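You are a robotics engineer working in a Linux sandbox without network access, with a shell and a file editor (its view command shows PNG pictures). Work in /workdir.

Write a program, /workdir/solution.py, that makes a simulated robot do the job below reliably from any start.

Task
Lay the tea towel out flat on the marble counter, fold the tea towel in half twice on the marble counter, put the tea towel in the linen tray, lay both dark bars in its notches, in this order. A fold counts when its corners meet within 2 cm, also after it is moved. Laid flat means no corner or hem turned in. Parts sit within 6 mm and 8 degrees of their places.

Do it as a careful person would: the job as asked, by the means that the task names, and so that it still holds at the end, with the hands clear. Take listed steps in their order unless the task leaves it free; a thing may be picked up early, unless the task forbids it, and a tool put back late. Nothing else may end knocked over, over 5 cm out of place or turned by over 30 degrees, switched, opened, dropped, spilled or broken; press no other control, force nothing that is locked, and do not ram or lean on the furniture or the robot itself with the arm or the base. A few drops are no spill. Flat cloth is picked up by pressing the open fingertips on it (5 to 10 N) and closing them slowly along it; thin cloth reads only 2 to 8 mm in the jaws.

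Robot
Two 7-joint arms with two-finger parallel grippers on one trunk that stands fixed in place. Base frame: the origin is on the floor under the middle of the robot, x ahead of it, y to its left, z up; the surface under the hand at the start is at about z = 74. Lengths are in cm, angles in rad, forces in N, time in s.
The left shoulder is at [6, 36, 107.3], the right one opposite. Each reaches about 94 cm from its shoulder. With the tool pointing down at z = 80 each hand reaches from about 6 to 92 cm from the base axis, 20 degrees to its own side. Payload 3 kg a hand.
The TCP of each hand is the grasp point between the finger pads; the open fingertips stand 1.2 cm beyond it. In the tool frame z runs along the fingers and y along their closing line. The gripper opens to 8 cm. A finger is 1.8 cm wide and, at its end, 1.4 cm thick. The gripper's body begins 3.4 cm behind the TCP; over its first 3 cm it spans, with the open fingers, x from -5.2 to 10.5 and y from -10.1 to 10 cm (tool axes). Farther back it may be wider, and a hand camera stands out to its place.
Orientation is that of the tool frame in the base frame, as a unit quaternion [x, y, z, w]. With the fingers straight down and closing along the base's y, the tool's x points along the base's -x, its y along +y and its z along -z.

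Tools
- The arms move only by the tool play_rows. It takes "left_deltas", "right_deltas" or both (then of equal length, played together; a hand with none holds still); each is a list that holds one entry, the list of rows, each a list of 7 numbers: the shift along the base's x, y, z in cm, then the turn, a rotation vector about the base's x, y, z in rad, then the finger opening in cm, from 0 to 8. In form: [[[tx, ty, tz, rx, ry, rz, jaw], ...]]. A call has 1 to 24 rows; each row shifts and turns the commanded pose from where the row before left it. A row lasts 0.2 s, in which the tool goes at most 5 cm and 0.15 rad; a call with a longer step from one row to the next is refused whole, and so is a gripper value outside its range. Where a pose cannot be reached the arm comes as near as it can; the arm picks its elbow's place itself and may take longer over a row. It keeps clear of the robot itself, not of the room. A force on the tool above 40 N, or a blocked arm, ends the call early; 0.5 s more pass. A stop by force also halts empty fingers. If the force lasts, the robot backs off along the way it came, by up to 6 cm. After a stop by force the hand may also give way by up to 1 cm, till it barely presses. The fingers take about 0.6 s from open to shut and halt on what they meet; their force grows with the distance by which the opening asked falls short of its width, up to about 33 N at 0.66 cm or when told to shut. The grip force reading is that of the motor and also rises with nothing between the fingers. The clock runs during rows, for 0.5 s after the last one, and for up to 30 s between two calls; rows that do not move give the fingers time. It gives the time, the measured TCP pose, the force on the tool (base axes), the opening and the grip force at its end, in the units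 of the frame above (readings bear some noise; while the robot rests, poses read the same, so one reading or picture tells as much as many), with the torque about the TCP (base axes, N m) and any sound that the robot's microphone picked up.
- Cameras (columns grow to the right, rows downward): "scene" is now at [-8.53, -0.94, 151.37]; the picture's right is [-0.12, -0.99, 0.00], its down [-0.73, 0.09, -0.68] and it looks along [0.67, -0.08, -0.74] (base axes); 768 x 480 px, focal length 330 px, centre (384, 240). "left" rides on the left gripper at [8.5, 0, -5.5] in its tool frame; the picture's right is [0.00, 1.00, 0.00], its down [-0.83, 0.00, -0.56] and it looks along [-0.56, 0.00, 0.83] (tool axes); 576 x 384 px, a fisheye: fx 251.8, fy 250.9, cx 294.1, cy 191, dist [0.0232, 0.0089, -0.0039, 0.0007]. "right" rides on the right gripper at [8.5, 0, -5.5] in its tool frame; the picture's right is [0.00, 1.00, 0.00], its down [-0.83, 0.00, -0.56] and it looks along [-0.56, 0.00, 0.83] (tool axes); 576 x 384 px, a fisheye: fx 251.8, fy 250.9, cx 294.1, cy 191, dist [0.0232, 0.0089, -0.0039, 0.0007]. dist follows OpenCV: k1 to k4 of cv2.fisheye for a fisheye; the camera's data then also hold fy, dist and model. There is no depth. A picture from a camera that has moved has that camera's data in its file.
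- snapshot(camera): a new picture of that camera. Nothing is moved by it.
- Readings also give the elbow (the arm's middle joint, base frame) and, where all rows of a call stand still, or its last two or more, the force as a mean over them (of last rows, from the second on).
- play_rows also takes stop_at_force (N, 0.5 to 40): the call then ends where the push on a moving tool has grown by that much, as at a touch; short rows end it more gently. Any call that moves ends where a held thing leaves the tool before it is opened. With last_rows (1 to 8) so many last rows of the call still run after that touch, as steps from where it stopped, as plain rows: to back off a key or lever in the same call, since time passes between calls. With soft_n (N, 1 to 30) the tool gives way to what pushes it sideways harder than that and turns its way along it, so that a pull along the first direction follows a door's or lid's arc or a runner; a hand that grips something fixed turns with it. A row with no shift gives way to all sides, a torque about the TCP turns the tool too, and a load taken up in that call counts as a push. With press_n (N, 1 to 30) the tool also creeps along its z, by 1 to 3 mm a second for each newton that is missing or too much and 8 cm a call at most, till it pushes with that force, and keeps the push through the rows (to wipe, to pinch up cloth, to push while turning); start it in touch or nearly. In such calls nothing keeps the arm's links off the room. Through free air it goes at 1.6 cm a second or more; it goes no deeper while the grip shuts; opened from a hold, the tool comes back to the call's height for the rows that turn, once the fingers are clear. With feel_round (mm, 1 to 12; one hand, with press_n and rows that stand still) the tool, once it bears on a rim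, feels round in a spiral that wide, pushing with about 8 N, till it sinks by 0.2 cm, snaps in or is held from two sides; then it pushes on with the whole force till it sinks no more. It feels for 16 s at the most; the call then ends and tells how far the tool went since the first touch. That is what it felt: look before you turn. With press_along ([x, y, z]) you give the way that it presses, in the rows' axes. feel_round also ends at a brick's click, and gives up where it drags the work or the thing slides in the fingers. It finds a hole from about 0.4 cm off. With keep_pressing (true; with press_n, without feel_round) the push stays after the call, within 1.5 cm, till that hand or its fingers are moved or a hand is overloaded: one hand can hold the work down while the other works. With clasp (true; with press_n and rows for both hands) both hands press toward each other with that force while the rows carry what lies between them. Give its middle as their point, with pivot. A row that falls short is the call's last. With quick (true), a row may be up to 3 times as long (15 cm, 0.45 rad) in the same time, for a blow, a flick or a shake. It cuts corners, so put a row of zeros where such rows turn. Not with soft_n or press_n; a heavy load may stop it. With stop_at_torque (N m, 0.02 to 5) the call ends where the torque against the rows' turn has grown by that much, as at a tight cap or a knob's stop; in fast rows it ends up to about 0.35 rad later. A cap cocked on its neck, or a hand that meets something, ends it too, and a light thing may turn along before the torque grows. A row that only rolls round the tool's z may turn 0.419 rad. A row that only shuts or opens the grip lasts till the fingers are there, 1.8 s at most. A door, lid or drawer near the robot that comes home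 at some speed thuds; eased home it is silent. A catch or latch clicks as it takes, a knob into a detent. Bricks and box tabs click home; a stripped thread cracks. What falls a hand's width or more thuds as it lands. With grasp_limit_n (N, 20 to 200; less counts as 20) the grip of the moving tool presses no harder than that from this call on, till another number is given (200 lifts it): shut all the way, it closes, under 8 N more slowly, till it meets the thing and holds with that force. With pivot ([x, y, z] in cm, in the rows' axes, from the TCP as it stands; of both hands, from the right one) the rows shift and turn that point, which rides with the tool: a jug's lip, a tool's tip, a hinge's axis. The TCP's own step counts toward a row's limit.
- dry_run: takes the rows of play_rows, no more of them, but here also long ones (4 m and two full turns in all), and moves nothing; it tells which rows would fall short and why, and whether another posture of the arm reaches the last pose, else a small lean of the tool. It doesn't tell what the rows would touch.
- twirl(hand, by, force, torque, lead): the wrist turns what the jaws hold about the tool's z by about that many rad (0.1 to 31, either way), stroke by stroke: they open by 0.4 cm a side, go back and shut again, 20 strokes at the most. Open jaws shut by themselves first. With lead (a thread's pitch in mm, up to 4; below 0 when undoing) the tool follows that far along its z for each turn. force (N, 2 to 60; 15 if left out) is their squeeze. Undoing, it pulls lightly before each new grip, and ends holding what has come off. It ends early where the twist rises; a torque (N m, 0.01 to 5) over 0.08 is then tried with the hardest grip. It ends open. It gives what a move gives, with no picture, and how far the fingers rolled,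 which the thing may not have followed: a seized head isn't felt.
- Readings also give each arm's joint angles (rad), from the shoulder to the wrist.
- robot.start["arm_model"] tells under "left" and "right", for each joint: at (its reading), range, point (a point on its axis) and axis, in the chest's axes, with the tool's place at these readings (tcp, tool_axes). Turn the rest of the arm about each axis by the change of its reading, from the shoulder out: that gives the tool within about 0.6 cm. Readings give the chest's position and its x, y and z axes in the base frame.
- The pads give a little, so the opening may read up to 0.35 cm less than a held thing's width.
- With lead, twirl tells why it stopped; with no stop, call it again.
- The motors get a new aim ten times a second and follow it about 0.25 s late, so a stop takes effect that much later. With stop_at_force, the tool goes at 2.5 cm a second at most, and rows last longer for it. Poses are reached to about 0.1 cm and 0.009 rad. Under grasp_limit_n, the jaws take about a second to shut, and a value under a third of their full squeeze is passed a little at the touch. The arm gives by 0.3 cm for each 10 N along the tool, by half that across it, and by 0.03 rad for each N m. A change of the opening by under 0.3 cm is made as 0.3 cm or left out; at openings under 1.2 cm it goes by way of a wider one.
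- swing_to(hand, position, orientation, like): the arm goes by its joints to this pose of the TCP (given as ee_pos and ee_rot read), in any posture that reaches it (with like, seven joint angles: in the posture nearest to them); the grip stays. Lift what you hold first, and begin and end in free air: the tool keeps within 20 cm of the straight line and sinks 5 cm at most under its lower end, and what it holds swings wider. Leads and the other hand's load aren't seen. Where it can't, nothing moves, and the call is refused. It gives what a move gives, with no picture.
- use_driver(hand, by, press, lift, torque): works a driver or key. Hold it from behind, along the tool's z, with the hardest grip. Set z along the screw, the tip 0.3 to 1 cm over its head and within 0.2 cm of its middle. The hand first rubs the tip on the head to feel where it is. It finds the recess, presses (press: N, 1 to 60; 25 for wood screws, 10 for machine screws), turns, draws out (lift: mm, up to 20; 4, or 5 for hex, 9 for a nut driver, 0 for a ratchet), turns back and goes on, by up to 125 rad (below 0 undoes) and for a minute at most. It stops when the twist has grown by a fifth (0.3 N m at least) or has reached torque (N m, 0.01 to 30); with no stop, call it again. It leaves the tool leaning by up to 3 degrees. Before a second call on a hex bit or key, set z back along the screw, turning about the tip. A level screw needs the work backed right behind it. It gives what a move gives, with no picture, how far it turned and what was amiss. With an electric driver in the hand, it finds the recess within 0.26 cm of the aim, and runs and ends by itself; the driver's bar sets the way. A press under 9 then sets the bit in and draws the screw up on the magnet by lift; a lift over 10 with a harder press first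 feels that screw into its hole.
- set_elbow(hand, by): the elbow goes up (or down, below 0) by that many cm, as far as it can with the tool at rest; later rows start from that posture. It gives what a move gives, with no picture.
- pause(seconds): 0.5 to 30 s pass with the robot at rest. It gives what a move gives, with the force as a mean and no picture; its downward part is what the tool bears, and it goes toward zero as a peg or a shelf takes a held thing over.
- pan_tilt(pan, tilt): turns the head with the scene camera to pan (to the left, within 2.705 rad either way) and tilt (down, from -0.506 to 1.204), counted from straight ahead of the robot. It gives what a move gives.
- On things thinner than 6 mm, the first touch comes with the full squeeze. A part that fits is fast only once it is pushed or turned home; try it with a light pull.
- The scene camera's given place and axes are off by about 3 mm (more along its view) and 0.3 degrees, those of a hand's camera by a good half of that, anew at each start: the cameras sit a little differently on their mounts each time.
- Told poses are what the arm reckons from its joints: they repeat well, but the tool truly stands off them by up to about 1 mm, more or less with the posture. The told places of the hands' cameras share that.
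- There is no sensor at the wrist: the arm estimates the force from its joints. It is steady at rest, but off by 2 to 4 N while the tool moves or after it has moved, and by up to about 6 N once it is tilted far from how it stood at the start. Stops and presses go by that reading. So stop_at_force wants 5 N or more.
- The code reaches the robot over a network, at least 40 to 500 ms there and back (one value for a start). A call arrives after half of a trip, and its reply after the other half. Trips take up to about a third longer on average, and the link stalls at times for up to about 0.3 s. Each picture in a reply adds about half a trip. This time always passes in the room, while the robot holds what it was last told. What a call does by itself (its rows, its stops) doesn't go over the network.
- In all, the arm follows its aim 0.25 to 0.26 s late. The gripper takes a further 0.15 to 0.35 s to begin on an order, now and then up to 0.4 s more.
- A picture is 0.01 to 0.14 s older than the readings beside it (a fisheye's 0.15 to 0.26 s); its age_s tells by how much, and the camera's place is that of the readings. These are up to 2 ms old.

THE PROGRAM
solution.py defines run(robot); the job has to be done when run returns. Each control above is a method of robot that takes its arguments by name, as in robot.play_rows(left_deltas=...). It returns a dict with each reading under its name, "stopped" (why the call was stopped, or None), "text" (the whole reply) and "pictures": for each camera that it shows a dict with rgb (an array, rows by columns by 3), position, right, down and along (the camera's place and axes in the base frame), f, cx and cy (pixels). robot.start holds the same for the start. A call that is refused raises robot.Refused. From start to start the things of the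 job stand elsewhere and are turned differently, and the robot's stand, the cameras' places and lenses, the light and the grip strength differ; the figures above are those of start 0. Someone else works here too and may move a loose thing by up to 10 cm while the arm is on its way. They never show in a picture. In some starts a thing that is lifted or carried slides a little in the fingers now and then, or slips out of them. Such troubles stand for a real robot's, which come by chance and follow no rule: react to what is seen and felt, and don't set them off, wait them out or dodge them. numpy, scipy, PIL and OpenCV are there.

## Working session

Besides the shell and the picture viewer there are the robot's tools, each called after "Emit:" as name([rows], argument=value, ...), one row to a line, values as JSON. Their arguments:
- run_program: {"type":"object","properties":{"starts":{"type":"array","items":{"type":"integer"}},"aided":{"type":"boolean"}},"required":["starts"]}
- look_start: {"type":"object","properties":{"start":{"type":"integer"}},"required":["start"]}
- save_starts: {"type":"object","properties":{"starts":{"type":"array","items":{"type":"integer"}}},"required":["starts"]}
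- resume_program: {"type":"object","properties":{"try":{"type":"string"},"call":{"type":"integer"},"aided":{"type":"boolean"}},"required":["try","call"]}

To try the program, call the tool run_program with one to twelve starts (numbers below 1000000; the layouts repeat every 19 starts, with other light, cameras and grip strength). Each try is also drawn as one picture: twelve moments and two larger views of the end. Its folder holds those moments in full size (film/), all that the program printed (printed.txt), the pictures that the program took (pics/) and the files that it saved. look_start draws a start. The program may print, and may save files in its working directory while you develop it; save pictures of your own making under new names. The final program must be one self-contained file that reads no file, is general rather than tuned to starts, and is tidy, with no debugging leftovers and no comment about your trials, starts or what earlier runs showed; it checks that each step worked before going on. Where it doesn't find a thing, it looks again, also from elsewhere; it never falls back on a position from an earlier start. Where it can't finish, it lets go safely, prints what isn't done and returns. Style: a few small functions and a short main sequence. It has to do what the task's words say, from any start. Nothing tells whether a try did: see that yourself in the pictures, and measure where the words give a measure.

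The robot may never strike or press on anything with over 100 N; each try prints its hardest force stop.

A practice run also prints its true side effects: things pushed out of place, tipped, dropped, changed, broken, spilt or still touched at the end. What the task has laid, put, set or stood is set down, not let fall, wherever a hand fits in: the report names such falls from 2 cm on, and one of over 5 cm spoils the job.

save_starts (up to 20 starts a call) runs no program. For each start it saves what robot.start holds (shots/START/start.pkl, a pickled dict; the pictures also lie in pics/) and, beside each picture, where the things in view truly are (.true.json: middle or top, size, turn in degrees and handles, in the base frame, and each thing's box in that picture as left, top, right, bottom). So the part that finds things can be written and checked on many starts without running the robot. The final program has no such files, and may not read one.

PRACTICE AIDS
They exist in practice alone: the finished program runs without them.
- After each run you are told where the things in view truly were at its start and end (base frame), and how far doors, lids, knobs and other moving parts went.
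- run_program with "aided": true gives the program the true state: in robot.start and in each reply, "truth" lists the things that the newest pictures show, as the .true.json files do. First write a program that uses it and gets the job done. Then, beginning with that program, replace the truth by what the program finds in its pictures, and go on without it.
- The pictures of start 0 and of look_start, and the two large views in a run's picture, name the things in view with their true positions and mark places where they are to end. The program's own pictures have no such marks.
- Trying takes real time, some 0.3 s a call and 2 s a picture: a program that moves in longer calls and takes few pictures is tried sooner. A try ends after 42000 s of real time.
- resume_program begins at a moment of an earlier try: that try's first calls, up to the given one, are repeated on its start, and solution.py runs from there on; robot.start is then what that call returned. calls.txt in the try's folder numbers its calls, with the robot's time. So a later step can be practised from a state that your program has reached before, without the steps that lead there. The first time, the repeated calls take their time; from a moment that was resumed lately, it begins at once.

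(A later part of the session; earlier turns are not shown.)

```bash
cd /workdir; cat src/p4_towel.py
```

```text
# ---------------------------------------------------------------- finding the way about

Site = namedtuple("Site", "front left back lane")


def first_sight(arms):
    for tilt in (0.85, 0.7, 1.0, 0.85):
        counter = find_counter(arms.look("scene"))
        if counter:
            return counter
        arms.robot.pan_tilt(pan=0, tilt=tilt)
    raise Trouble("the marble counter does not show")


def look_with_both(arms, x, y, z):
    arms.move(left=[pose((x, y + 22), z, 0)], right=[pose((x, y - 22), z, 0)])
    arms.rest(0.5)
    return [arms.look(hand) for hand in HANDS]


def survey(arms):
    """The marble's edges, how far back it is free, and the y of the middle of the towel's place."""
    rough = first_sight(arms)
    fronts = [seen.front for seen in map(find_counter, look_with_both(arms, rough.front + 11, rough.left - 50, 107))
              if seen and abs(seen.front - rough.front - 1.5) < 2.5]
    counter = Counter(max(fronts, default=rough.front + 1.5) + 0.25, rough.left)
    card = find_card(look_with_both(arms, counter.front + 23, counter.left - 46, 116), counter)
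    lane = np.clip(counter.left - 34, 8, 21)
    back = min([counter.front + 45] + [x for x, y in card if y > lane - 24])
    return Site(*counter, max(back, counter.front + 30), lane)


def parked(site, hand):
    return pose((site.front + 10, site.lane + {"left": 26, "right": -44}[hand]), 104, 0)


def see_cloth(arms, site, hand, z=TOP + 0.1):
    cloth = Cloth(arms.look(hand), site, z)
    if cloth.mask.sum() < 60 * cloth.res ** 2:
        raise Trouble("the towel does not show")
    return cloth


def view(arms, site, hand, at, height, z=TOP + 0.1):
    """The towel at the level z, as one hand's camera sees it from over a place."""
    arms.jaw[hand] = 1.5
    arms.move(**{hand: [pose((max(at[0], NEAREST), at[1]), height, 0)]})
    return see_cloth(arms, site, hand, z)


def overview(arms, site):
    """The towel as seen from over its place, or else from over the tray."""
    arms.move(right=[parked(site, "right")])
    with suppress(Trouble):
        cloth = view(arms, site, "left", (site.front + 12, site.lane + 2), 107)
        if cloth.points(cloth.mask)[:, 1].mean() > site.lane - 28:
            return cloth
    arms.move(left=[parked(site, "left")])
    return view(arms, site, "right", (site.front + 12, site.lane - 44), 107)


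def abreast(y, span, *points):
    """Paths for both hands, facing each other, through points (x, z) or (x, z, tilt of the fingers toward the robot)."""
    return {hand: [pose((x, y + side * span / 2), z, -90 * side, side * sum(tilt)) for x, z, *tilt in points]
            for hand, side in SIDE.items()}


def put_down(arms, site):
    """Lower what cloth the hands hold on to the counter, and take them clear."""
    apart = arms.at("left") - arms.at("right")
    if np.linalg.norm(apart) < 22:
        arms.grip(4, "left")
        arms.shift(left=[*14 * unit(apart[:2]), 3])
    laden = {hand: arms.aloft(hand, 88) for hand in HANDS
             if arms.holds(hand) and (arms.at(hand)[2] > 86 or arms.at(hand)[0] < site.front)}
    idle = [hand for hand in HANDS if hand not in laden]
    if idle:
        with suppress(Trouble):
            arms.release(4, *idle)
            arms.move(**{hand: [parked(site, hand)] for hand in idle})
    if laden:
        shift = site.lane - np.mean([start[1] for start in laden.values()])
        with suppress(Trouble):
            arms.move(step=3, **{hand: [start] + [pose((site.front + 14, start[1] + shift), z, start[3]) for z in (start[2], 81)]
                                 for hand, start in laden.items()})
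        with suppress(Trouble):
            arms.release(4, *laden)


# ---------------------------------------------------------------- spreading the towel

def slide(arms, width, **ways):
    """Press on the cloth at one point and slide it to another; near the shoulder, bend the wrist so that it does not judder."""
    pitch = {hand: np.clip(2.5 * (min(reach(hand, at) for at in points) - 48), -20, 0) for hand, points in ways.items()}
    arms.stroke(PUSH, width, **{hand: [pose(at, TOUCH, 0, 0, pitch[hand]) for at in points] for hand, points in ways.items()})


def long_edge(corner):
    """The point of the long hem that is pinched to hold a corner."""
    across = left_of(corner.long)
    return Edge(corner.at + INSET * corner.long, corner.long, across * np.sign(across @ corner.short))


def handed(corner, hand):
    """The corner with that hem taken as its long one which the hand would hold at the front of the flat towel."""
    if (left_of(corner.long) @ corner.short > 0) == (hand == "left"):
        return corner
    return corner._replace(long=corner.short, short=corner.long)


def can_pinch(site, hand, corner):
    spot = over(hand, long_edge(handed(corner, hand)), TOUCH)
    return (reach(hand, spot) < 80 and abs(spot[3] - MID_YAW[hand]) < 155
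            and site.front - 1.5 < spot[0] < site.back - 9)


def draw_in(arms, site, hand, corner):
    """Slide a corner inward if it lies too near the shoulder, or so near the counter's edge that a finger would miss the top."""
    edge = long_edge(corner)
    lack = site.front + 0.3 - (edge.at - 2 * edge.inward)[0]
    shift = (lack + 1.5) * way(0) * (lack > 0)
    while reach(hand, edge.at + shift) < CRAMPED:
        shift += 2 * way(-50 * SIDE[hand])
    if shift.any():
        x, y = corner.at + 5 * unit(corner.long + corner.short)
        at = np.array([max(x, site.front + 2), y])
        slide(arms, 0, **{hand: (at, at + shift)})
    return corner._replace(at=corner.at + shift)


def pinch_corner(arms, site, hand, corner):
    """Hover over a corner and pinch it if it lies open in a close picture; tell whether it did."""
    corner = draw_in(arms, site, hand, handed(corner, hand))
    arms.jaw[hand] = 6
    arms.move(**{hand: [over(hand, long_edge(corner), z) for z in (max(arms.at(hand)[2] - 8, 88), 87)]})
    for again in (handed(c, hand) for c in find_corners(Cloth(arms.look(hand), site), CLEAR)):
        if np.linalg.norm(again.at - corner.at) < 4 and again.long @ corner.long > 0.7:
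            arms.pinch(4.8, **{hand: long_edge(again)})
            return True
    return False


def pinch_tip(arms, hand, cloth, outward):
    """Pinch the part of the towel that stands out farthest in a direction, from its sides so that it gets no dog-ear."""
    along = way(MID_YAW[hand] + (heading(outward) - MID_YAW[hand] + 90) % 180 - 90)
    edge = Edge(tip_of(cloth, outward)[0], along, np.zeros(2))
    arms.move(**{hand: [over(hand, edge, max(arms.at(hand)[2] - 8, 92))]})
    arms.pinch(5.4, **{hand: edge})


def pinch_flap(arms, site, cloth):
    """Pinch one of the narrowest tips of the towel's outline with the left hand."""
    tips = [(outward, *tip_of(cloth, outward)) for outward in map(way, range(0, 360, 15))]
    tips = [(area * np.random.uniform(1, 1.5), outward) for outward, (x, y), area in tips
            if site.front + 3 < x < site.back - 9 and site.lane - 24 < y < site.left - 3]
    if not tips:
        return fetch_towel(arms, site, cloth)
    pinch_tip(arms, "left", cloth, min(tips, key=lambda tip: tip[0])[1])


def fetch_towel(arms, site, cloth):
    """Pinch a towel that has strayed from its place anywhere, to bring it back."""
    points = cloth.points(~cloth.grown(~cloth.mask, 3) & (cloth.x > site.front + 1))
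    if not len(points):
        raise Trouble("the towel is out of reach")
    at = points[np.argmin(np.linalg.norm(points - points.mean(0) - np.random.normal(0, 2, 2), axis=1))]
    hand = "left" if at[1] > site.lane - 20 else "right"
    arms.move(**{other: [pose((max(at[0], NEAREST), at[1]), 100, 0) if other == hand else parked(site, other)] for other in HANDS})
    arms.pinch(6, **{hand: Edge(at, way(0), np.zeros(2))})
    arms.rise(hand, z=122)
    raise Trouble("the towel has to come back to its place")


def trail(arms, site, path):
    """Hang the towel from the left hand and draw it along the counter, so that its lowest corner trails behind.

    The path holds points (y, z), with y counted from where it ends. The towel hangs free at the second one.
    """
    x = site.front + 13
    end = min(site.left - 4, site.lane + 28, np.sqrt(REACH ** 2 - x ** 2) - 3)
    spots = [pose((x, end + y), z, -90) for y, z in path]
    arms.move(left=[pose((x, arms.at("left")[1]), 104, arms.here("left")[3]), *spots[:2]], right=[parked(site, "right")] * 3)
    arms.rest(1)
    arms.move(step=3, left=spots[2:])


def pinch_tail(arms, site):
    """Trail the towel, lower down if it hangs short, and pinch its end with the right hand."""
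    for path in (((-39, 138), (-54, 136), (-50, 132), (-21, 122), (0, 101)),
                 ((-25, 118), (-40, 114), (-37, 107), (-18, 94), (0, 80))):
        trail(arms, site, path)
        head = arms.at("left")[1]
        for _ in range(3):
            cloth = view(arms, site, "right", (site.front + 11, head - 42), 102)
            if head - tip_of(cloth, way(-90))[0][1] < 19:
                break
            with suppress(Trouble):
                pinch_tip(arms, "right", cloth, way(-90))
                return arms.rise("right", z=82)
    raise Trouble("the towel does not trail")


def lay_diagonal(arms, site):
    """Stretch the towel, held by opposite corners, and lay it as a triangle whose free corners point at the robot."""
    y, span = min(site.lane + 29, site.left - 5) - 25, np.clip(np.linalg.norm(arms.at("left") - arms.at("right")), 27.5, 46)
    near, far = max(site.front - 3, NEAREST - 2), min(site.front + 30, site.back - 7)
    arms.move(**abreast(y, span, (site.front + 10, 108), (near, 106)))
    arms.feel(8, **abreast(y, 51, (near, 106)))
    span = arms.at("left")[1] - arms.at("right")[1] - 2
    arms.move(step=2.5, **abreast(y, span, (near, 100), (near + 7, 96), (far, 84)))
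    arms.release(4, "right")


def pinch_mate(arms, site):
    """Pinch the triangle's free corner that shares a long hem with the one in the left hand, if it lies on top."""
    held = arms.at("left")[:2]
    cloth = view(arms, site, "right", (site.front + 9, held[1] - 36), 101)
    for corner in (handed(c, "right") for c in find_corners(cloth, CLEAR)):
        hem = held - corner.at
        if (SHORT + 0.5 < np.linalg.norm(hem) < LONG + 1 and hem[0] > 7 and unit(hem) @ corner.long > 0.8
                and can_pinch(site, "right", corner) and lies_on_top(cloth, corner)):
            return pinch_corner(arms, site, "right", corner)
    return False


def lay_flat(arms, site):
    """Hang the towel by its long hem and lay it down toward the robot."""
    arms.rise(*HANDS, z=84)
    arms.move(**abreast(site.lane, 35, (site.front + 14, 115)))
    arms.feel(10, **abreast(site.lane, SPAN, (site.front + 14, 115)))
    span = arms.at("left")[1] - arms.at("right")[1]
    if span < 38:
        raise Trouble("the hands hold no long hem")
    x = min(np.clip(site.back + 2.5, site.front + 37.5, site.front + 42), FARTHEST)
    tilt = np.interp(x, (FARTHEST - 6, FARTHEST), (-10, -25))
    arms.move(step=3, **abreast(site.lane, span, (x, 113, tilt), (x, 110.5, tilt)))
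    arms.rest(1.5)
    arms.move(step=3.5, **abreast(site.lane, span, (x - 8, 105.5, tilt), (x - 33.5, 79.8),
                                  (min(x - 33.5, front_line(site) + 4), 79.8)))
    arms.release(5, *HANDS)


def front_line(site):
    """The x at which the spread towel's near hem belongs: behind the counter's edge if there is room for that."""
    return np.clip(site.back - SHORT - 0.5, site.front - 2.5, max(site.front + 1.5, NEAREST - 2))


def slide_sheet(arms, site, points, x):
    """Press on the spread towel at two points and slide them till they lie abreast at x."""
    goals = np.c_[[x, x], site.lane + np.array([0.5, -0.5]) * np.linalg.norm(points[0] - points[1])]
    slide(arms, 8, **dict(zip(HANDS, zip(points, goals))))


def smooth(arms, site, sheet):
    """Slide the towel till its near hem hangs over the counter's edge and falls open, and draw it back."""
    x, hem = max(site.front + 2, NEAREST), site.front - 7
    slide_sheet(arms, site, sheet.at([14, -14], [x - hem - SHORT / 2] * 2), x)
    depth = min(30, site.back - 5 - front_line(site))
    slide_sheet(arms, site, np.array([(hem + depth, site.lane + y) for y in (14, -14)]), front_line(site) + depth)


def square_up(arms, site, sheet):
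    """Slide the spread towel on to its place."""
    depth = 9 if sheet_corners(sheet)[:2, 0].mean() > front_line(site) + 2 else min(28, site.back - 6 - front_line(site))
    slide_sheet(arms, site, sheet.at([14, -14], [depth - SHORT / 2] * 2), front_line(site) + depth + 0.5)


def unskew(arms, site, sheet, by):
    """Stretch the spread towel's shorter diagonal, so that its far hem goes so far to the left."""
    depth = min(SHORT - 4, site.back - 6 - sheet_corners(sheet)[:2, 0].mean())
    left, right = sheet.at([LONG / 2 - 4, 4 - LONG / 2], np.array([depth, 4])[::1 if by > 0 else -1] - SHORT / 2)
    pull = (0.5 + 0.5 * abs(by)) * unit(left - right)
    slide(arms, 0, left=(left, left + pull), right=(right, right - pull))


def spread_by_corner(arms, site, cloth):
    """From one corner, get the one opposite, then the other end of its long hem, and lay the towel down.

    Where a corner does not show, the towel is left stretched out, which brings others to light.
    """
    corners = [c for c in find_corners(cloth, CLEAR + 0.02) if can_pinch(site, "left", c) and c.at[1] > site.lane - 20]
    corners.sort(key=lambda c: c.misfit + 0.02 * (handed(c, "left") is not c) + 0.002 * (c.at[0] - c.at[1]))
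    arms.move(right=[arms.aloft("right", 95), parked(site, "right")])
    by_corner = any(pinch_corner(arms, site, "left", corner) for corner in corners[:3])
    if not by_corner:
        pinch_flap(arms, site, overview(arms, site))
    pinch_tail(arms, site)
    lay_diagonal(arms, site)
    if by_corner and pinch_mate(arms, site):
        lay_flat(arms, site)
    else:
        arms.release(4, "left")


def in_place(site, sheet):
    near = sheet_corners(sheet)[:2]
    behind = near[:, 0] - front_line(site)
    return -1.8 < behind.min() and behind.max() < 7 and np.ptp(behind) < 5 and abs(near[:, 1].mean() - site.lane) < 6


def spread(arms, site):
    """Lay the towel out flat, and give how it lies."""
    remedies = pulls = 0
    squeezed = max(front_line(site) + SHORT - site.back, 0)
    for done in arms.attempts(ROUNDS):
        cloth, sheet = overview(arms, site), None
        for hand in HANDS:
            arms.untwist(hand)
        with suppress(Trouble):
            sheet = fit_sheet(cloth, site)
        uneven = sheet and unevenness(cloth, sheet, site.front + 0.5) > 1 + min(0.08 * done, 0.5) + 0.25 * squeezed
        try:
            if not sheet or sheet.misfit > 0.14 or (uneven and remedies > 1):
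                remedies = pulls = 0
                spread_by_corner(arms, site, cloth)
            elif uneven:
                remedies, pulls = remedies + 1, 0
                smooth(arms, site, sheet)
            elif not in_place(site, sheet):
                square_up(arms, site, sheet)
            elif abs(skew(sheet) - SKEW) > 0.5 and pulls < 2:
                pulls += 1
                unskew(arms, site, sheet, SKEW - skew(sheet))
            else:
                return sheet
        except Trouble as trouble:
            print("Spreading the towel again:", trouble)
            put_down(arms, site)
    raise Trouble("the towel is not laid flat")
```

```bash
cd /workdir; cat src/p2_things.py src/p3_move.py
```

```text
Counter = namedtuple("Counter", "front left")
Pose = namedtuple("Pose", "at angle")


def commonest(values, within=0.7):
    """The value round which most of the values gather."""
    values = np.asarray(values)
    close = np.abs(values[:, None] - values) < within
    return float(np.median(values[close[close.sum(1).argmax()]]))


def find_counter(pic):
    """The front and left edges of the marble."""
    plan = Plan(pic, (20, -80), (100, 80), TOP, res=4)
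    pale = (np.abs(plan.red) < 0.13) & (np.abs(plan.yellow) < 0.1) & (plan.light > -0.85) & plan.seen
    towel = (plan.red > 0.1) & (plan.yellow < 0.2) & (plan.light + plan.red > -0.6)
    marble = largest(plan.opened(plan.closed(pale | towel, 0.8), 4))
    if marble.sum() < 1200 * plan.res ** 2:
        return None
    front = commonest(plan.x[marble.argmax(0), 0][marble.any(0)])
    rows = marble.any(1) & (plan.x[:, 0] < front + 30)
    return Counter(front, commonest(plan.y[0, -1 - marble[:, ::-1].argmax(1)][rows]))


def find_card(pics, counter):
    """Points along the foot of the printed card at the back, from the plane in which two views of its print agree."""
    across, up = np.meshgrid(np.arange(-40, 40, 0.7), np.arange(0, 18, 0.7))

    def card(s):
        foot = np.array([s[0], counter.left - 45]) + across[..., None] * way(90 + s[1])
        return np.dstack([foot + (up * np.sin(np.radians(s[2])))[..., None] * way(s[1]),
                          TOP + up * np.cos(np.radians(s[2]))])

    def prints(s):
        views = [colours({**pic, "log": pic["log"][:250]}, card(s)) for pic in pics]
        return [np.clip(-red - yellow - 0.2, 0, 0.4) * views[0][3] * views[1][3] for _, red, yellow, _ in views]

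    def discord(s):
        a, b = prints(s)
        return -(a * b).sum() / np.sqrt((a * a).sum() * (b * b).sum() + 1)

    guess = min(product(counter.front + np.arange(28, 56, 1.5), range(-24, 25, 6), (10, 25)), key=discord)
    best = minimize(discord, guess, method="Nelder-Mead", options={"initial_simplex": guess + np.eye(4, 3) * (1, 4, 6)})
    if best.fun > -0.6:
        return []
    printed = across[np.minimum(*prints(best.x)) > 0.1]
    return card(best.x)[0, (across[0] > printed.min() - 5) & (across[0] < printed.max() + 5), :2]


def ramp(value, zero, one):
    return np.clip((value - zero) / (one - zero), 0, 1)


def like_tray(light, red, yellow):
    return ramp(yellow, 0.03, 0.25) * ramp(red, -0.1, 0.05)


def like_bar(light, red, yellow):
    return ramp(red, 0.04, 0.16) * ramp(red, 0.6, 0.45) * ramp(red - yellow, -0.02, 0.04) * ramp(light + red, -0.15, -0.3)


def outside(points, oblong, size):
    """How far points lie outside an oblong of the given pose and size."""
    return np.maximum(*[np.abs((points - oblong.at) @ way(oblong.angle + 90 * k)) - size[k] / 2 for k in (0, 1)])


Box = namedtuple("Box", "size bottom end_top side_top likeness")
TRAY_BOX = Box(TRAY, TOP, END_WALL, RIM, like_tray)


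def bar_box(bottom):
    return Box(BAR, bottom, bottom + BAR[1], bottom + BAR[1], like_bar)


def fit_box(pic, box, rough):
    """The exact pose of an oblong thing, from its outline against the background, or None."""
    along, out = np.meshgrid(np.linspace(-0.4, 0.4, 31), np.arange(-0.55, 0.6, 0.1))
    camera = [(pic["position"][:2] - rough.at) @ way(rough.angle + turn) for turn in (0, 90)]
    strips = []
    for axis, sign in product((0, 1), (-1, 1)):
        z = box.bottom if sign * camera[axis] > box.size[axis] / 2 else (box.end_top, box.side_top)[axis]
        level = [sign * (box.size[axis] / 2 + out), along * box.size[1 - axis]]
        strips.append(np.dstack([level[axis], level[1 - axis], np.full_like(out, z)]))
    spots, inside = np.vstack(strips), np.vstack([0.5 - 0.5 * np.tanh(out / 0.15)] * 4)

    def misfit(s):
        points = spots @ Rotation.from_euler("z", s[2], degrees=True).as_matrix().T + [s[0], s[1], 0]
        return np.abs(box.likeness(*colours(pic, points)[:3]) - inside).mean()

    steps = np.arange(-1.6, 1.7, 0.4)
    guess = min((np.r_[rough.at, rough.angle] + d for d in product(steps, steps, (-2, 0, 2))), key=misfit)
    best = minimize(misfit, guess, method="Nelder-Mead", options={"initial_simplex": guess + np.eye(4, 3) * (.3, .3, 1)})
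    return Pose(best.x[:2], best.x[2]) if best.fun < 0.3 else None


def find_boxes(pic, counter, box):
    """The poses of all oblong things of one kind on the right of the counter, the clearest first."""
    plan = Plan(pic, (counter.front - 4, counter.left - 125), (counter.front + 60, counter.left - 35),
                (box.bottom + box.side_top) / 2, res=3)
    alike = (box.likeness(plan.light, plan.red, plan.yellow) * plan.seen * (plan.x > counter.front + 0.2)).astype("f")
    offsets = np.moveaxis(np.mgrid[-20:20.01:1 / plan.res, -20:20.01:1 / plan.res], 0, -1)
    angles, scores = np.arange(-45, 135, 3), []
    for out in (outside(offsets, Pose(0, angle), box.size) for angle in angles):
        core, flank = np.abs(out + 0.8) < 0.7, np.abs(out - 1) < 0.4
        scores.append(cv2.filter2D(alike, -1, (core / core.sum() - 0.6 * flank / flank.sum()).astype("f")))
    score, poses = np.max(scores, 0), []
    while score.max() > 0.5:
        i, j = np.unravel_index(score.argmax(), score.shape)
        rough = Pose(np.array([plan.x[i, j], plan.y[i, j]]), angles[np.argmax([s[i, j] for s in scores])])
        score[outside(np.dstack([plan.x, plan.y]), rough, np.add(box.size, (8, 0))) < 1] = 0
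        poses.append(fit_box(pic, box, rough))
    return [found for found in poses if found]


def notch_lines(tray):
    """The poses that bars have in the far and in the near pair of notches."""
    return [Pose(tray.at + end * NOTCH * way(tray.angle), tray.angle + 90) for end in (1, -1)]


def profile(pic, line, along, z, aside=0.0):
    """Brightness, redness and yellowness along a level line."""
    across = np.multiply.outer(aside + np.linspace(-0.35, 0.35, 5), way(line.angle + 90))
    level = line.at + np.multiply.outer(along, way(line.angle)) + across[:, None]
    return np.mean(colours(pic, np.dstack([level, np.full(level.shape[:2], z)]))[:3], 1)


def bar_lies_in(pic, line):
    light, red, yellow = profile(pic, line, np.arange(-7, 7, 0.1), NOTCH_FLOOR + BAR[1], 0.3)
    return np.mean((yellow > 0.15) & (red > yellow - 0.1) & (light < -0.55)) > 0.6


def bar_shift(pic, line):
    """How far the middle of a bar in its notches lies from the middle between the tray's walls."""
    along = np.arange(-17, 17, 0.05)

    def middle(inside, length):
        steps = np.gradient(ndimage.gaussian_filter1d(inside, 3))
        score = np.where(np.abs(along - along[:, None] - length) < 0.8, steps[:, None] - steps, 0)
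        return along[list(np.unravel_index(score.argmax(), score.shape))].mean()

    seen = profile(pic, line, along, NOTCH_FLOOR + BAR[1])
    light, red, _ = seen - np.median(seen[:, np.abs(along) < 7], 1, keepdims=True)
    walls = sum(profile(pic, line, along, RIM, aside)[1:].sum(0) for aside in (-2.5, 2.5))
    return middle(-np.minimum(np.hypot(light, 2 * red), 0.8), BAR[0]) - middle(np.minimum(walls, 1.2), TRAY[1])


# ---------------------------------------------------------------- moving

def pose(at, z, yaw, lean=0.0, pitch=0.0):
    """A hand's pose: it faces the heading yaw; its fingers point down, but to the right by lean and ahead by pitch."""
    return np.array([at[0], at[1], z, yaw, lean, pitch], float)


def raised(spot, z):
    return pose(spot, z, *spot[3:])


def reach(hand, at):
    return np.linalg.norm(at[:2] - SHOULDER[hand][:2])


def wrist_turn(hand, yaw):
    """The heading as it lies within the hand's turning range."""
    return (yaw - MID_YAW[hand] + 180) % 360 - 180 + MID_YAW[hand]


Edge = namedtuple("Edge", "at along inward dip", defaults=[0.0])


def over(hand, edge, z):
    """The pose over a point of an edge, with the jaws across it and tilted down outside it by its dip."""
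    return pose(edge.at, z, wrist_turn(hand, heading(edge.along)), -edge.dip * left_of(edge.along) @ edge.inward)


def orientation(hand, spot):
    """The tool's orientation for a pose, tipped outward where the arm is too short for it and inward where cramped."""
    out, angles = spot[:3] - SHOULDER[hand], np.arange(-40, 80) * 0.015
    turn = Rotation.from_euler("xyz", [-spot[4], -spot[5], spot[3]], degrees=True) * DOWN
    tips = Rotation.from_rotvec(np.outer(angles, unit([out[1], -out[0], 0]))) * turn
    fingers = tips.apply([0, 0, 1])
    wrist = out - 20.7 * fingers
    along = (wrist * fingers).sum(1)
    stretch = np.hypot(along, np.linalg.norm(wrist - along[:, None] * fingers, axis=1) - 8.8)
    strain = np.abs(stretch - np.clip(stretch, 27, 70))
    return tips[int(np.argmin(strain + 0.5 * np.abs(angles)))]


class Arms:
    """Both arms and the cameras."""

    def __init__(self, robot):
        self.robot, self.state = robot, dict(robot.start)
        self.jaw = {hand: self.opening(hand) * (self.opening(hand) > 2) for hand in HANDS}
        self.white = {}

    def at(self, hand):
        return np.array(self.state[hand + "_ee_pos"], float)

    def turn(self, hand):
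        return Rotation.from_quat(self.state[hand + "_ee_rot"])

    def here(self, hand, z=None):
        """The upright pose nearest to the hand's, at height z if that is given."""
        q = (self.turn(hand) * DOWN.inv()).as_quat()
        yaw = wrist_turn(hand, np.degrees(2 * np.arctan2(q[2], q[3])))
        return pose(self.at(hand), z or self.at(hand)[2], yaw)

    def aloft(self, hand, z):
        """The upright pose over the hand, at height z or more."""
        x, y, height, yaw = self.here(hand)[:4]
        return pose((max(x, NEAREST), y), max(z, height), yaw)

    def opening(self, hand):
        return min(self.state[hand + "_opening"], 8.0)

    def holds(self, hand):
        return self.jaw[hand] == 0 and self.opening(hand) > 0.08

    def play(self, rows, **options):
        """Play rows for one or both hands and tell whether they were cut short."""
        for first in range(0, max(map(len, rows.values()), default=0), 24):
            deltas = {hand + "_deltas": [np.asarray(r[first:first + 24], float).tolist()] for hand, r in rows.items()}
            try:
                self.state.update(self.robot.play_rows(**deltas, **options))
            except self.robot.Refused as refusal:
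                raise Trouble(f"a move was refused: {refusal}") from refusal
            if self.state["stopped"]:
                return True
        return False

    def leg(self, hand, start, turn, end, count):
        """The rows that take a hand from a pose, held at the given turn, to another."""
        extra = (turn * orientation(hand, start).inv()).as_rotvec()
        turns = Rotation.concatenate([Rotation.from_rotvec(extra * (1 - s)) * orientation(hand, start + (end - start) * s)
                                      for s in np.linspace(0, 1, count + 1)])
        shift = np.tile((end - start)[:3] / count, (count, 1))
        return np.c_[shift, (turns[1:] * turns[:-1].inv()).as_rotvec(), np.full(count, self.jaw[hand])]

    def rows(self, paths, step):
        """The rows that take the hands through their lists of poses together."""
        rows, starts = {hand: [] for hand in paths}, {hand: (self.here(hand), self.turn(hand)) for hand in paths}
        for ends in zip(*paths.values()):
            count, excess = 1, 2
            while excess > 1 and count < 200:
                legs = {hand: self.leg(hand, *starts[hand], end, count) for hand, end in zip(paths, ends)}
                excess = max(np.linalg.norm(leg[:, :6].reshape(-1, 2, 3) / [[step], [0.145]], axis=2).max()
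                             for leg in legs.values())
                count = int(np.ceil(count * excess))
            for hand, end in zip(paths, ends):
                rows[hand] += list(legs[hand])
                starts[hand] = end, orientation(hand, end)
        return rows

    def move(self, step=4.8, **paths):
        """Move the hands through their lists of poses, by at most step in a row."""
        if self.play(self.rows(paths, step)):
            raise Trouble(self.state["stopped"].split(";")[0])
        for hand, path in paths.items():
            if np.linalg.norm(self.at(hand) - path[-1][:3]) > 1.5:
                raise Trouble(f"the {hand} hand did not get where it was sent")

    def feel(self, force, **paths):
        """Move slowly and tell whether a push of that force ended the move."""
        return self.play(self.rows(paths, 0.5), stop_at_force=force)

    def shift(self, **ways):
        """Shift the hands as they are turned."""
        count = 1 + int(max(map(np.linalg.norm, ways.values())) / 2.5)
        self.play({hand: [[*np.divide(by, count), 0, 0, 0, self.jaw[hand]]] * count for hand, by in ways.items()})

    def grip(self, width, *hands):
        self.jaw.update(dict.fromkeys(hands, width))
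        self.shift(**dict.fromkeys(hands, (0, 0, 0)))

    def press(self, force, **steps):
        """Bear down on what lies under the fingertips, then go on through rows while pressing.

        The push is lighter near the shoulder, where the arm is stiff and a sliding fingertip judders.
        """
        if min(reach(hand, self.at(hand)) for hand in steps) < CRAMPED - 3:
            force = min(force, 6)
        steps = {hand: [[0] * 6 + [self.jaw[hand]]] * 4 + rows for hand, rows in steps.items()}
        for first in range(0, max(map(len, steps.values())), 24):
            self.play({hand: rows[first:first + 24] for hand, rows in steps.items()}, press_n=force)

    def touch_down(self, **spots):
        """Bring the hands to just over their poses, or to whatever the fingertips meet first."""
        self.move(**{hand: [raised(spot, max(self.at(hand)[2] - 4, 80.5)), raised(spot, 80.5)] for hand, spot in spots.items()})
        self.feel(10, **{hand: [raised(spot, spot[2] + 0.8)] for hand, spot in spots.items()})

    def pinch(self, width, **edges):
        """Press the open fingertips on the cloth and close them along it, farther in if they catch nothing.

        One finger sweeps an edge inward against the other. Where an edge has no inward, both close alike.
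        """
        widths, step = np.linspace(width, 1.4, round((width - 1.4) / 0.6) + 1, retstep=True)
        for beyond, dip in ((2, 0), (1.3, 2), (-0.3, 0)):
            self.jaw.update(dict.fromkeys(edges, width))
            self.touch_down(**{hand: over(hand, Edge(at + (width / 2 - beyond) * inward, along, inward, max(dip, least)), TOUCH)
                               for hand, (at, along, inward, least) in edges.items()})
            self.press(PUSH, **{hand: [[*edge.inward * -step / 2, 0, 0, 0, 0, w] for w in widths[1:]]
                                for hand, edge in edges.items()})
            self.grip(0, *edges)
            edges = {hand: edge for hand, edge in edges.items() if not self.holds(hand)}
            if not edges:
                return
        raise Trouble("the pinch caught no cloth")

    def rise(self, *hands, z=88):
        self.move(**{hand: [self.here(hand, max(81.5, self.at(hand)[2])), self.aloft(hand, z)] for hand in hands})

    def release(self, width, *hands):
        self.grip(width, *hands)
        self.rise(*hands)

    def stroke(self, force, width, **paths):
        """Press the fingertips on something at the first of some poses and slide it through the others."""
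        self.jaw.update(dict.fromkeys(paths, width))
        self.move(**{hand: [raised(path[0], 88)] for hand, path in paths.items()})
        self.touch_down(**{hand: path[0] for hand, path in paths.items()})
        self.press(force, **self.rows({hand: [raised(spot, self.at(hand)[2]) for spot in path[1:]]
                                       for hand, path in paths.items()}, 0.6))
        self.rise(*paths)

    def untwist(self, hand):
        """Bring an arm whose joints have wandered back to its plain posture, with the hand where it is."""
        if abs(self.state[hand + "_joint angles"][2]) > 0.8:
            with suppress(self.robot.Refused):
                self.state.update(self.robot.swing_to(hand=hand, position=self.at(hand).tolist(), like=POSTURE,
                                                      orientation=self.turn(hand).as_quat().tolist()))

    def attempts(self, count):
        """Count attempts for as long as there is time for them."""
        return takewhile(lambda _: self.state["t"] < PATIENCE, range(count))

    def rest(self, seconds):
        self.state.update(self.robot.pause(seconds=seconds))

    def look(self, camera):
        pic = self.robot.snapshot(camera=camera)["pictures"][camera]
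        if camera not in self.white:
            self.white[camera] = marble_white(pic["rgb"])
        return balanced(pic, self.white[camera])
```

```bash
cd /workdir; cat src/p5_fold.py src/p6_bars.py; cat dev/spy.py dev/f3.py dev/r1.py
```

```text
# ---------------------------------------------------------------- folding

def hem_middle(sheet, side):
    """Where the left (1) or the right (-1) short hem is pinched for the first fold."""
    at, behind = sheet.at([side * (LONG / 2 - 2.5)] * 2, np.array([0, 4]) + 0.1 * side - 0.1)
    return Edge(at, -side * left_of(unit(behind - at)), np.zeros(2))


def fold_once(arms, site, sheet):
    """Lift the towel by the middles of its short hems and lay it down doubled, with its open side to the robot.

    Its hems come up over the counter's edge, which keeps their corners from turning under.
    """
    arms.jaw.update(left=4.8, right=4.8)
    arms.move(**{hand: [over(hand, hem_middle(sheet, side), z) for z in (92, 88)] for hand, side in SIDE.items()})
    arms.pinch(4.8, **{hand: hem_middle(fit_end(Cloth(arms.look(hand), site), sheet, side), side) for hand, side in SIDE.items()})
    left, right = arms.at("left"), arms.at("right")
    span, edge, x = np.linalg.norm(left - right), site.front, site.front + 20.5
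    arms.move(step=3, **abreast(site.lane, span, ((left[0] + right[0]) / 2, 94), (edge - 4, 94)))
    arms.rest(1)
    arms.move(step=2.5, **abreast(site.lane, span, (edge - 4, 89.5), (edge + 3, 89.5), (edge + 10, 87, 10),
                                  (x - 6, 81, 25), (x - 3.5, 77.7, 25), (x, 77.6, 25)))


def swing_path(left, right, shift):
    """The way from the fold's left end round the front to its right end, which it misses by a shift."""
    middle, half = (left + right) / 2, np.linalg.norm(left - right) / 2
    arc = ((0, 0.975, 5, 10), (25, 0.9, 8, 2), (60, 0.85, 10, 0), (110, 0.85, 10, -4), (140, 0.9, 8, -14),
           (160, 0.965, 5.5, -21), (179, 1.015, 3.8, -25))
    return [pose(middle + share * half * way(90 + turn) + shift * min(turn / 160, 1), TOP + height, turn - 90, lean)
            for turn, share, height, lean in arc]


def see_corners(arms, site, z):
    """A plan of the place where the corners are to meet, taken while the left hand holds the towel."""
    with suppress(Trouble):
        arms.move(right=[pose((max(site.front + 6, NEAREST), site.lane - 36), 97, 0)])
    cloth = see_cloth(arms, site, "right", z)
    arms.move(right=[parked(site, "right")])
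    return cloth


def with_mate(corner, fold):
    """A corner, and the one that is as much too short as it is too long for a fold held at that place."""
    return np.array([corner, (2 * (fold[0] - DROP) - corner[0], corner[1])])


def fold_again(arms, site, reds, slack):
    """Let go of the fold's right end and swing its left end on to it, once more if it lands well off.

    Tell whether the corners meet within the slack. If they do not, this fold is opened again.
    """
    left, right = arms.at("left")[:2], arms.at("right")[:2]
    arms.release(6, "right")
    lower = with_mate(outermost(see_corners(arms, site, TOP + 0.3)) + 0.2, right)
    shift, back = np.array([0.25, -0.65]), []
    for _ in range(2):
        path = swing_path(left, right, shift)
        arms.move(step=2.5, left=back + path[3 * bool(back):])
        cloth = see_corners(arms, site, TOP + 0.8)
        top = fit_top(cloth, reds, outermost(cloth))
        upper = with_mate(top.at(LONG / 2, SHORT / 2) - 0.35, arms.at("left"))
        meet = top.misfit < 0.075 and pdist(np.vstack([lower, upper, outermost(cloth) + 0.1])).max() < slack
        miss = lower.mean(0) - upper.mean(0)
        if meet or np.linalg.norm(miss) < 0.9:
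            break
        shift, back = shift + np.clip(0.85 * miss, -1.5, 1.5), path[-2:1:-1]
    if not meet:
        arms.move(step=2.5, left=path[-2::-1] + [pose(left, TOP + 3.8, -90, 25)])
    arms.release(6, "left")
    return meet


def unfold(arms, site, reds):
    """Pinch the once folded towel's top layer by its corners and lay the towel out again."""
    top = fit_flap(overview(arms, site), reds)
    edges = {hand: Edge(top.at(side * (LONG / 2 - INSET), 3 - SHORT / 2), way(-90 * side), np.zeros(2))
             for hand, side in SIDE.items()}
    arms.move(**{hand: [over(hand, edge, 92)] for hand, edge in edges.items()})
    arms.pinch(4.2, **edges)
    lay_flat(arms, site)


# ---------------------------------------------------------------- into the tray

def see_pack(arms, site, hand, at, inward, z=TOP + 0.7):
    """A plan of the twice folded towel and its corners, as seen looking inward from its short open end."""
    cloth = view(arms, site, hand, at, z + 24, z)
    return cloth, check_size(in_order(outline(cloth, site.front + 0.9), inward), SHORT / 2, LONG / 2, 2.5)


def see_tray(arms, site, looks=0):
    """The tray's pose and the picture that shows it, from other places after many looks."""
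    arms.jaw["right"] = 8
    for x, y in np.roll([(11, -86), (11, -78), (11, -94), (20, -86)], -max(looks - 4, 0), 0):
        arms.move(right=[pose((site.front + x, site.left + y), 106, 0)])
        pic = arms.look("right")
        for tray in find_boxes(pic, site, TRAY_BOX):
            return tray, pic
    raise Trouble("the tray does not show")


def slide_to_edge(arms, site, quad, overhang):
    """Turn and slide the folded towel till its open corner stands out over the counter's edge; give its corners."""
    goal = np.array([site.front - overhang - 0.3, site.lane - 9])
    for slack in (0.6, 0.6, 0.7, 0.9):
        corner, inward = quad[0], unit(quad[2] - quad[0])
        turn = heading(inward) / 2
        if abs(corner[0] - site.front + overhang) < slack and abs(turn) < 7 * slack:
            return quad
        arms.stroke(8, 8, left=(pose(corner + 12 * inward, TOUCH, turn), pose(goal + 12 * way(0), TOUCH, -turn)))
        _, quad = see_pack(arms, site, "left", goal + 14 * way(0), way(DIAGONAL))
    raise Trouble("the towel does not slide to the edge")


def scoop_pose(site, y, back, down, width):
    """The pose with the lower fingertip so far back and down from the counter's edge, and the upper one over the cloth.

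    The hand lies as flat as the trunk lets it.
    """
    lean = np.clip(3.5 * (site.front - max(back, 1.9) - 18), 25, 65)
    fingers, upward = way(lean - 90), way(lean)
    tip = np.array([site.front - back, TOP - min(down, max(width * upward[1] - 2.1, 0.3))])
    x, z = tip - 1.2 * fingers + width / 2 * upward
    return pose((x, y), z, 90, lean)


def take_corners(arms, site, y):
    """Scoop the overhanging corners up with the lower finger, and lift the towel if the grip has all four."""
    scoop = np.array([(1.0, 4.4, 8), (1.1, 3.4, 7), (1.5, 2.3, 6), (1.9, 1.3, 5), (1.9, 0.5, 4),
                      (1.2, 0.3, 3.4), (0.6, 0.2, 2.8), (0.6, 0, 2), (0.6, -0.1, 1.4)])
    entry, path = scoop_pose(site, y, 4.5, 4.4, 8), [scoop_pose(site, y, *row) for row in scoop]
    at = lambda x, z, lean: pose((site.front + x, y), z, 90, lean)
    arms.jaw["right"] = 8
    arms.move(left=[parked(site, "left")] * 2, right=[at(8, 94, 0), raised(entry, 82)])
    arms.move(step=2, right=[entry, path[0]])
    arms.play({"right": np.c_[np.diff(path, axis=0)[:, :3], np.zeros((len(path) - 1, 3)), scoop[1:, 2]]})
    arms.grip(0, "right")
    if arms.opening("right") < 0.37:
        arms.grip(4, "right")
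        arms.move(step=2, right=[raised(entry, 82)])
        arms.move(right=[at(8, 94, 0), parked(site, "right")])
        return False
    arms.move(step=2.5, right=[at(0, 81, path[0][4] - 10), at(5, 93, 20), at(14, 104, 0)])
    return True


def put_in_tray(arms, site):
    """Lift the folded towel by its corners and lay it down along its diagonal, into a near corner of the tray."""
    _, quad = see_pack(arms, site, "left", (site.front + 12, site.lane - 11), way(90))
    for overhang in (4, 5, 4):
        quad = slide_to_edge(arms, site, quad, overhang)
        tray, _ = see_tray(arms, site)
        if take_corners(arms, site, quad[0, 1]):
            break
    else:
        raise Trouble("the grip misses the corners")
    toward = tray.angle - DIAGONAL
    at = lambda ahead, aside, z, lean=0: pose(tray.at + ahead * way(toward) + aside * way(toward + 90), z, toward + 90, lean)
    arms.move(step=3, right=[at(15.5, 0, 105.5)])
    arms.rest(1)
    arms.move(step=2, right=[at(15, 0, 102), at(15, 0, 99), at(11.5, -1.5, 93), at(3.5, -3.5, 86), at(-3.5, -2.5, 82, 15)])
    arms.feel(10, right=[at(-9, -0.5, 79.4, 20)])
    arms.release(4, "right")


def check_stowed(arms, site):
    """Make sure that the towel lies neatly folded in the tray."""
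    tray, _ = see_tray(arms, site)
    cloth, quad = see_pack(arms, site, "right", tray.at - (2, 0), way(tray.angle), TOP + 1.5)
    if np.linalg.norm(quad.mean(0) - tray.at) > 3.5 or fit_pack(cloth, quad).misfit > 0.09:
        raise Trouble("the towel does not lie neatly in the tray")


def stow_towel(arms, site):
    """Spread the towel, fold it twice and put it in the tray, starting over where a step goes wrong."""
    for done in arms.attempts(TRIES):
        try:
            sheet = spread(arms, site)
            fold_once(arms, site, sheet)
            if fold_again(arms, site, sheet.reds, 1.5 + 0.08 * done):
                put_in_tray(arms, site)
                return check_stowed(arms, site)
            print("Opening the towel again: its corners do not meet")
            unfold(arms, site, sheet.reds)
        except Trouble as trouble:
            print("Starting over with the towel:", trouble)
            put_down(arms, site)
    raise Trouble("the towel is not folded and in the tray, and no bar is laid")


# ---------------------------------------------------------------- the bars

def over_bar(bar, z):
    return pose(bar.at, z, bar.angle)


def take_bar(arms, bar, bottom):
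    """Look at a bar again from close by, grip it by its middle and lift it; give where it lay."""
    arms.jaw["right"] = 3.1
    if bottom == TOP:
        arms.move(right=[pose(bar.at + 4 * way(bar.angle - 90), 88, bar.angle - 90)])
        bar = fit_box(arms.look("right"), bar_box(bottom), bar)
        if not bar:
            raise Trouble("the bar is no longer where it was")
    spot = over_bar(bar, bottom + GRIP_HEIGHT)
    arms.move(right=[raised(spot, 86), raised(spot, max(79.5, spot[2] + 3))])
    if arms.feel(10, right=[spot]) and arms.at("right")[2] > spot[2] + 0.6:
        raise Trouble("something is in the fingers' way")
    arms.grip(0, "right")
    if abs(arms.opening("right") - BAR[1]) > 0.4:
        raise Trouble("the grip missed the bar")
    arms.move(step=2.5, right=[raised(spot, spot[2] + 6)])
    return bar


def seat_bar(arms, line):
    """Lower the held bar into a pair of notches, feeling for them where it comes down on the rim."""
    seated, clear = NOTCH_FLOOR + GRIP_HEIGHT, RIM + GRIP_HEIGHT + 1.2
    wiggle = [[*way(line.angle + 90) * 0.15 * x, 0, 0, 0, 0.02 * turn, 0]
              for x, turn in ((1, 0), (-2, 0), (1, 0), (0, 1), (0, -1), (0, -1), (0, 1))]
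    for miss in (0, 0.35, -0.35, 0.7, -0.7, 0):
        spot = over_bar(line._replace(at=line.at + miss * way(line.angle - 90)), clear)
        height = max(clear, arms.at("right")[2])
        arms.move(step=3, right=[arms.here("right", height), raised(spot, height), spot])
        if not arms.feel(6, right=[raised(spot, seated - 0.8)]):
            break
        if arms.at("right")[2] > seated + 0.35:
            arms.press(5, right=wiggle)
        if arms.at("right")[2] < seated + 0.35:
            return
    raise Trouble("the bar does not find the notches")


def move_bar(arms, bar, bottom, line):
    """Bring a bar into a pair of notches, or else set it back down."""
    try:
        bar = take_bar(arms, bar, bottom)
        seat_bar(arms, line)
    except Trouble as trouble:
        print("Laying a bar again:", trouble)
        if arms.holds("right"):
            with suppress(Trouble):
                arms.move(step=3, right=[arms.here("right", 82), over_bar(bar, 82)])
                arms.feel(6, right=[over_bar(bar, bottom + GRIP_HEIGHT - 0.5)])
    arms.release(3.1, "right")


def fetch_bar(arms, site, pic, tray, line):
    """Bring a bar that lies in no notch toward the given ones: one that fell into the tray, or the nearest loose one."""
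    filled = [notches for notches in notch_lines(tray) if bar_lies_in(pic, notches)]
    loose = [bar for bar in find_boxes(pic, site, bar_box(TOP)) if outside(bar.at, tray, TRAY) > 0
             and all(abs((bar.at - notches.at) @ way(tray.angle)) > 5 for notches in filled)]
    for bar in find_boxes(pic, site, bar_box(NOTCH_FLOOR)) if len(filled + loose) < 2 else []:
        if outside(bar.at, tray, TRAY) < 0 and all(np.linalg.norm(bar.at - notches.at) > 3 for notches in filled):
            return move_bar(arms, bar, NOTCH_FLOOR - 0.3, line)
    if not loose:
        raise Trouble("a bar does not show")
    bar, *others = sorted(loose, key=lambda bar: bar.at[0])
    if outside(bar.at, tray, TRAY) < 3.9 or any(outside(bar.at, other, BAR) < 3 for other in others):
        return arms.stroke(5, 8, right=[pose(bar.at + (0, y), TOUCH + BAR[1], bar.angle - 90) for y in (0, 19)])
    return move_bar(arms, bar, TOP, line)


def sits_well(arms, line):
    """Look at a bar in its notches from close by, and shift it if it is off their middle."""
    arms.move(right=[pose(line.at + 3 * way(line.angle - 90), 90, line.angle - 90)])
    shift = bar_shift(arms.look("right"), line)
    if abs(shift) > 1.3:
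        shift *= 0.65  # one end has sunk into the tray, which makes the shift look larger
    if abs(shift) > 0.45:
        move_bar(arms, line._replace(at=line.at + shift * way(line.angle)), NOTCH_FLOOR, line)
    return abs(shift) <= 0.45


def lay_bars(arms, site):
    """Lay a bar in each pair of notches, looking after each one."""
    for done in range(2 * ROUNDS):
        tray, pic = see_tray(arms, site, done)
        empty = [line for line in notch_lines(tray) if not bar_lies_in(pic, line)]
        try:
            if empty:
                fetch_bar(arms, site, pic, tray, empty[0])
            elif all(sits_well(arms, line) for line in notch_lines(tray)):
                return
        except Trouble as trouble:
            print("Looking at the bars again:", trouble)
    raise Trouble("the bars are not both in their notches")


def run(robot):
    arms = Arms(robot)
    try:
        site = survey(arms)
        stow_towel(arms, site)
        lay_bars(arms, site)
        print("The towel lies folded in the tray, under both bars.")
    except Trouble as trouble:
        print("Not done:", trouble)
        with suppress(Trouble):
            arms.release(4, *HANDS)


# ---- dev wrapper
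import builtins, os, sys, traceback, json
START = int(os.getcwd().split("start")[-1]) if "start" in os.getcwd() else 0
def log(*a):
    with open("log.txt", "a") as f: builtins.print(*a, file=f)
def print(*a):
    log("**", *a)
R = lambda v, n=1: str(np.round(np.asarray(v, float), n).tolist()).replace(", ", ",")
class Spy:
    def __init__(s, robot): s.r = robot; s.start = robot.start; s.Refused = robot.Refused; s.n = 0; s.seen = {}; s.truth = robot.start.get("truth")
    def __getattr__(s, name):
        def f(**k):
            r = getattr(s.r, name)(**k); s.n += 1
            who = ">".join(fr.name for fr in traceback.extract_stack()[:-1] if fr.filename == f.__code__.co_filename and fr.name not in ("run", "_run", "play", "trial", "stow_towel", "g", "pinch_corner", "<listcomp>", "<dictcomp>", "<module>"))
            line = f"{s.n} [{r.get('t', 0):.0f}] {who}"
            if name == "snapshot": line += " " + k["camera"]
            else:
                for h in HANDS:
                    if h + "_deltas" in k: line += f" {h[0].upper()}{R(r[h + '_ee_pos'])} F{np.round(r[h + '_force']).astype(int).tolist()} o{r[h + '_opening']}".replace(", ", ",")
                for h in HANDS:
                    if h + "_deltas" in k or k.get("hand") == h: line += f" J{h[0]}{R(r[h + '_joint angles'])}"
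                if r.get("stopped"): line += " STOP " + r["stopped"][:70]
                short = [x for x in r.get("text", "").split("\n") if " short" in x or "reach" in x]
                if short: line += " SHORT " + " ".join(short)[:400]
            s.truth = r.get("truth") or s.truth
            new = {}
            for t in r.get("truth") or []:
                if t["name"] == "tea towel": new["T"] = f"{t['own_corners']} {t['lies_open']} {t['top_z']}".replace(", ", ",")
                if t["name"] == "linen tray" and "centre" in t: new["Y"] = R(t["centre"] + [t["yaw"]])
                if t["name"] == "dark bar": new["B"] = (new.get("B", "") + " " + R(t["centre"] + [t["yaw"], t["tilt"]])).strip()
            for key, v in new.items():
                if v != s.seen.get(key): line += f"\n      {key} " + v
                s.seen[key] = v
            log(line)
            return r
        return f
_find = find_corners
def find_corners(cloth, limit=0.2):
    cs = _find(cloth, 0.14)
    log("   corners", [(np.round(c.at, 1).tolist(), round(heading(c.long)), round(heading(c.short)), round(float(c.misfit), 3)) for c in cs[:6]])
    return [c for c in cs if c.misfit < limit]
def spied(name, show, only=lambda caller: True):
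    inner = globals()[name]
    def g(*a, **k):
        r = inner(*a, **k)
        if only(sys._getframe(1).f_code.co_name): log("   " + name, show(r, *a))
        return r
    globals()[name] = g
P = lambda p: p and R(np.r_[p.at, p.angle], 2)
spied("in_order", lambda q, *a: f"{R(q)} sides {R(sides(q))}")
spied("find_boxes", lambda r, pic, c, box: f"{box.size} {box.bottom} " + " ".join(map(P, r)))
spied("fit_box", lambda r, *a: P(r), lambda caller: caller != "find_boxes")
spied("bar_shift", lambda r, *a: r and round(r, 2))
spied("lies_on_top", lambda r, *a: r)
spied("survey", lambda r, *a: R(r))
spied("fit_sheet", lambda r, *a: f"U {unevenness(a[0], r, a[1].front + .5):.2f} skew {skew(r):.2f} std {r.misfit:.3f} flaw {r.flaw:.2f} tips {R(8.49 - np.linalg.norm(sheet_corners(r) - sheet_corners(r, 6), axis=1))} sides {R(sides(sheet_corners(r)))} quad {R(sheet_corners(r))}")
_run = globals().get("run")
def run(robot):
    try: (globals().get("trial") or _run)(Spy(robot))
    except Exception:
        log("** " + traceback.format_exc()[-400:].replace("\n", " "))
spied("fit_pack", lambda r, *a: f"std {r.misfit:.3f} flaw {r.flaw:.2f}")
_fp = fit_pack
def fit_pack(cloth, quad):
    top = _fp(cloth, quad)
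    log("   pack", R(top.at(LONG / 2, SHORT / 2) - quad[0]), R(top.at(LONG / 2, 0) - quad[1]))
    return top
def _truth(robot):
    return np.array([t for t in robot.truth if t["name"] == "tea towel"][0]["own_corners"])
_fo, _pd, _wm, _sc, _ft, _hm = fold_once, pdist, with_mate, see_corners, fit_top, hem_middle
def fold_once(arms, site, sheet):
    global ORDER, ROBOT
    ROBOT = arms.robot
    if ROBOT.truth:
        S = _truth(ROBOT); A, B = S[:, 0].argsort()[:2], S[:, 0].argsort()[2:]
        nl, nr = A[np.argsort(-S[A, 1])]; fl, fr = B[np.argsort(-S[B, 1])]; ORDER = [fr, nr, nl, fl]
        log("   flat", R(S[ORDER]), sheet.reds)
    return _fo(arms, site, sheet)
def see_corners(arms, site, z):
    c = _sc(arms, site, z)
    if ROBOT.truth: log("   peek", "strip" if z < TOP + .5 else "swing", R(_truth(ROBOT)[ORDER]), R(arms.at("left")), R(outermost(c), 2))
    return c
def pdist(points):
    log("   gap", round(_pd(points).max(), 2), R(points, 2)); return _pd(points)
spied("with_mate", lambda r, *a: R(r, 2))
spied("fit_top", lambda r, *a: f"{r.misfit:.3f}")
spied("hem_middle", lambda r, sheet, side: f"{side} {R(r.at, 2)}", lambda c: True)
_cs = check_stowed
def check_stowed(arms, site):
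    try: _cs(arms, site)
    finally:
        if ROBOT.truth: log("   peek tray", R(_truth(ROBOT)[ORDER]), "[0,0,0] [0,0]")
TRIES, ROUNDS = 3, 6
def lay_bars(arms, site): pass
def trial(robot):
    arms = Arms(robot)
    arms.jaw.update(left=0, right=0)
    for y in (6.5, 21):
      for near, tilt in ((32.4, 11), (27.5, 25), (27.5, 35), (27.5, 10)):
        log("** test", y, near, tilt)
        try:
            arms.move(**abreast(y, 38, (45, 108)))
            arms.move(**abreast(y, 38, (near, 106, tilt)))
            arms.move(**abreast(y, 50, (near, 106, tilt)))
            arms.move(step=2.5, **abreast(y, 48, (near, 100, tilt), (near + 7, 96, tilt / 2), (45, 92)))
        except Trouble as t: log("**", t)
```

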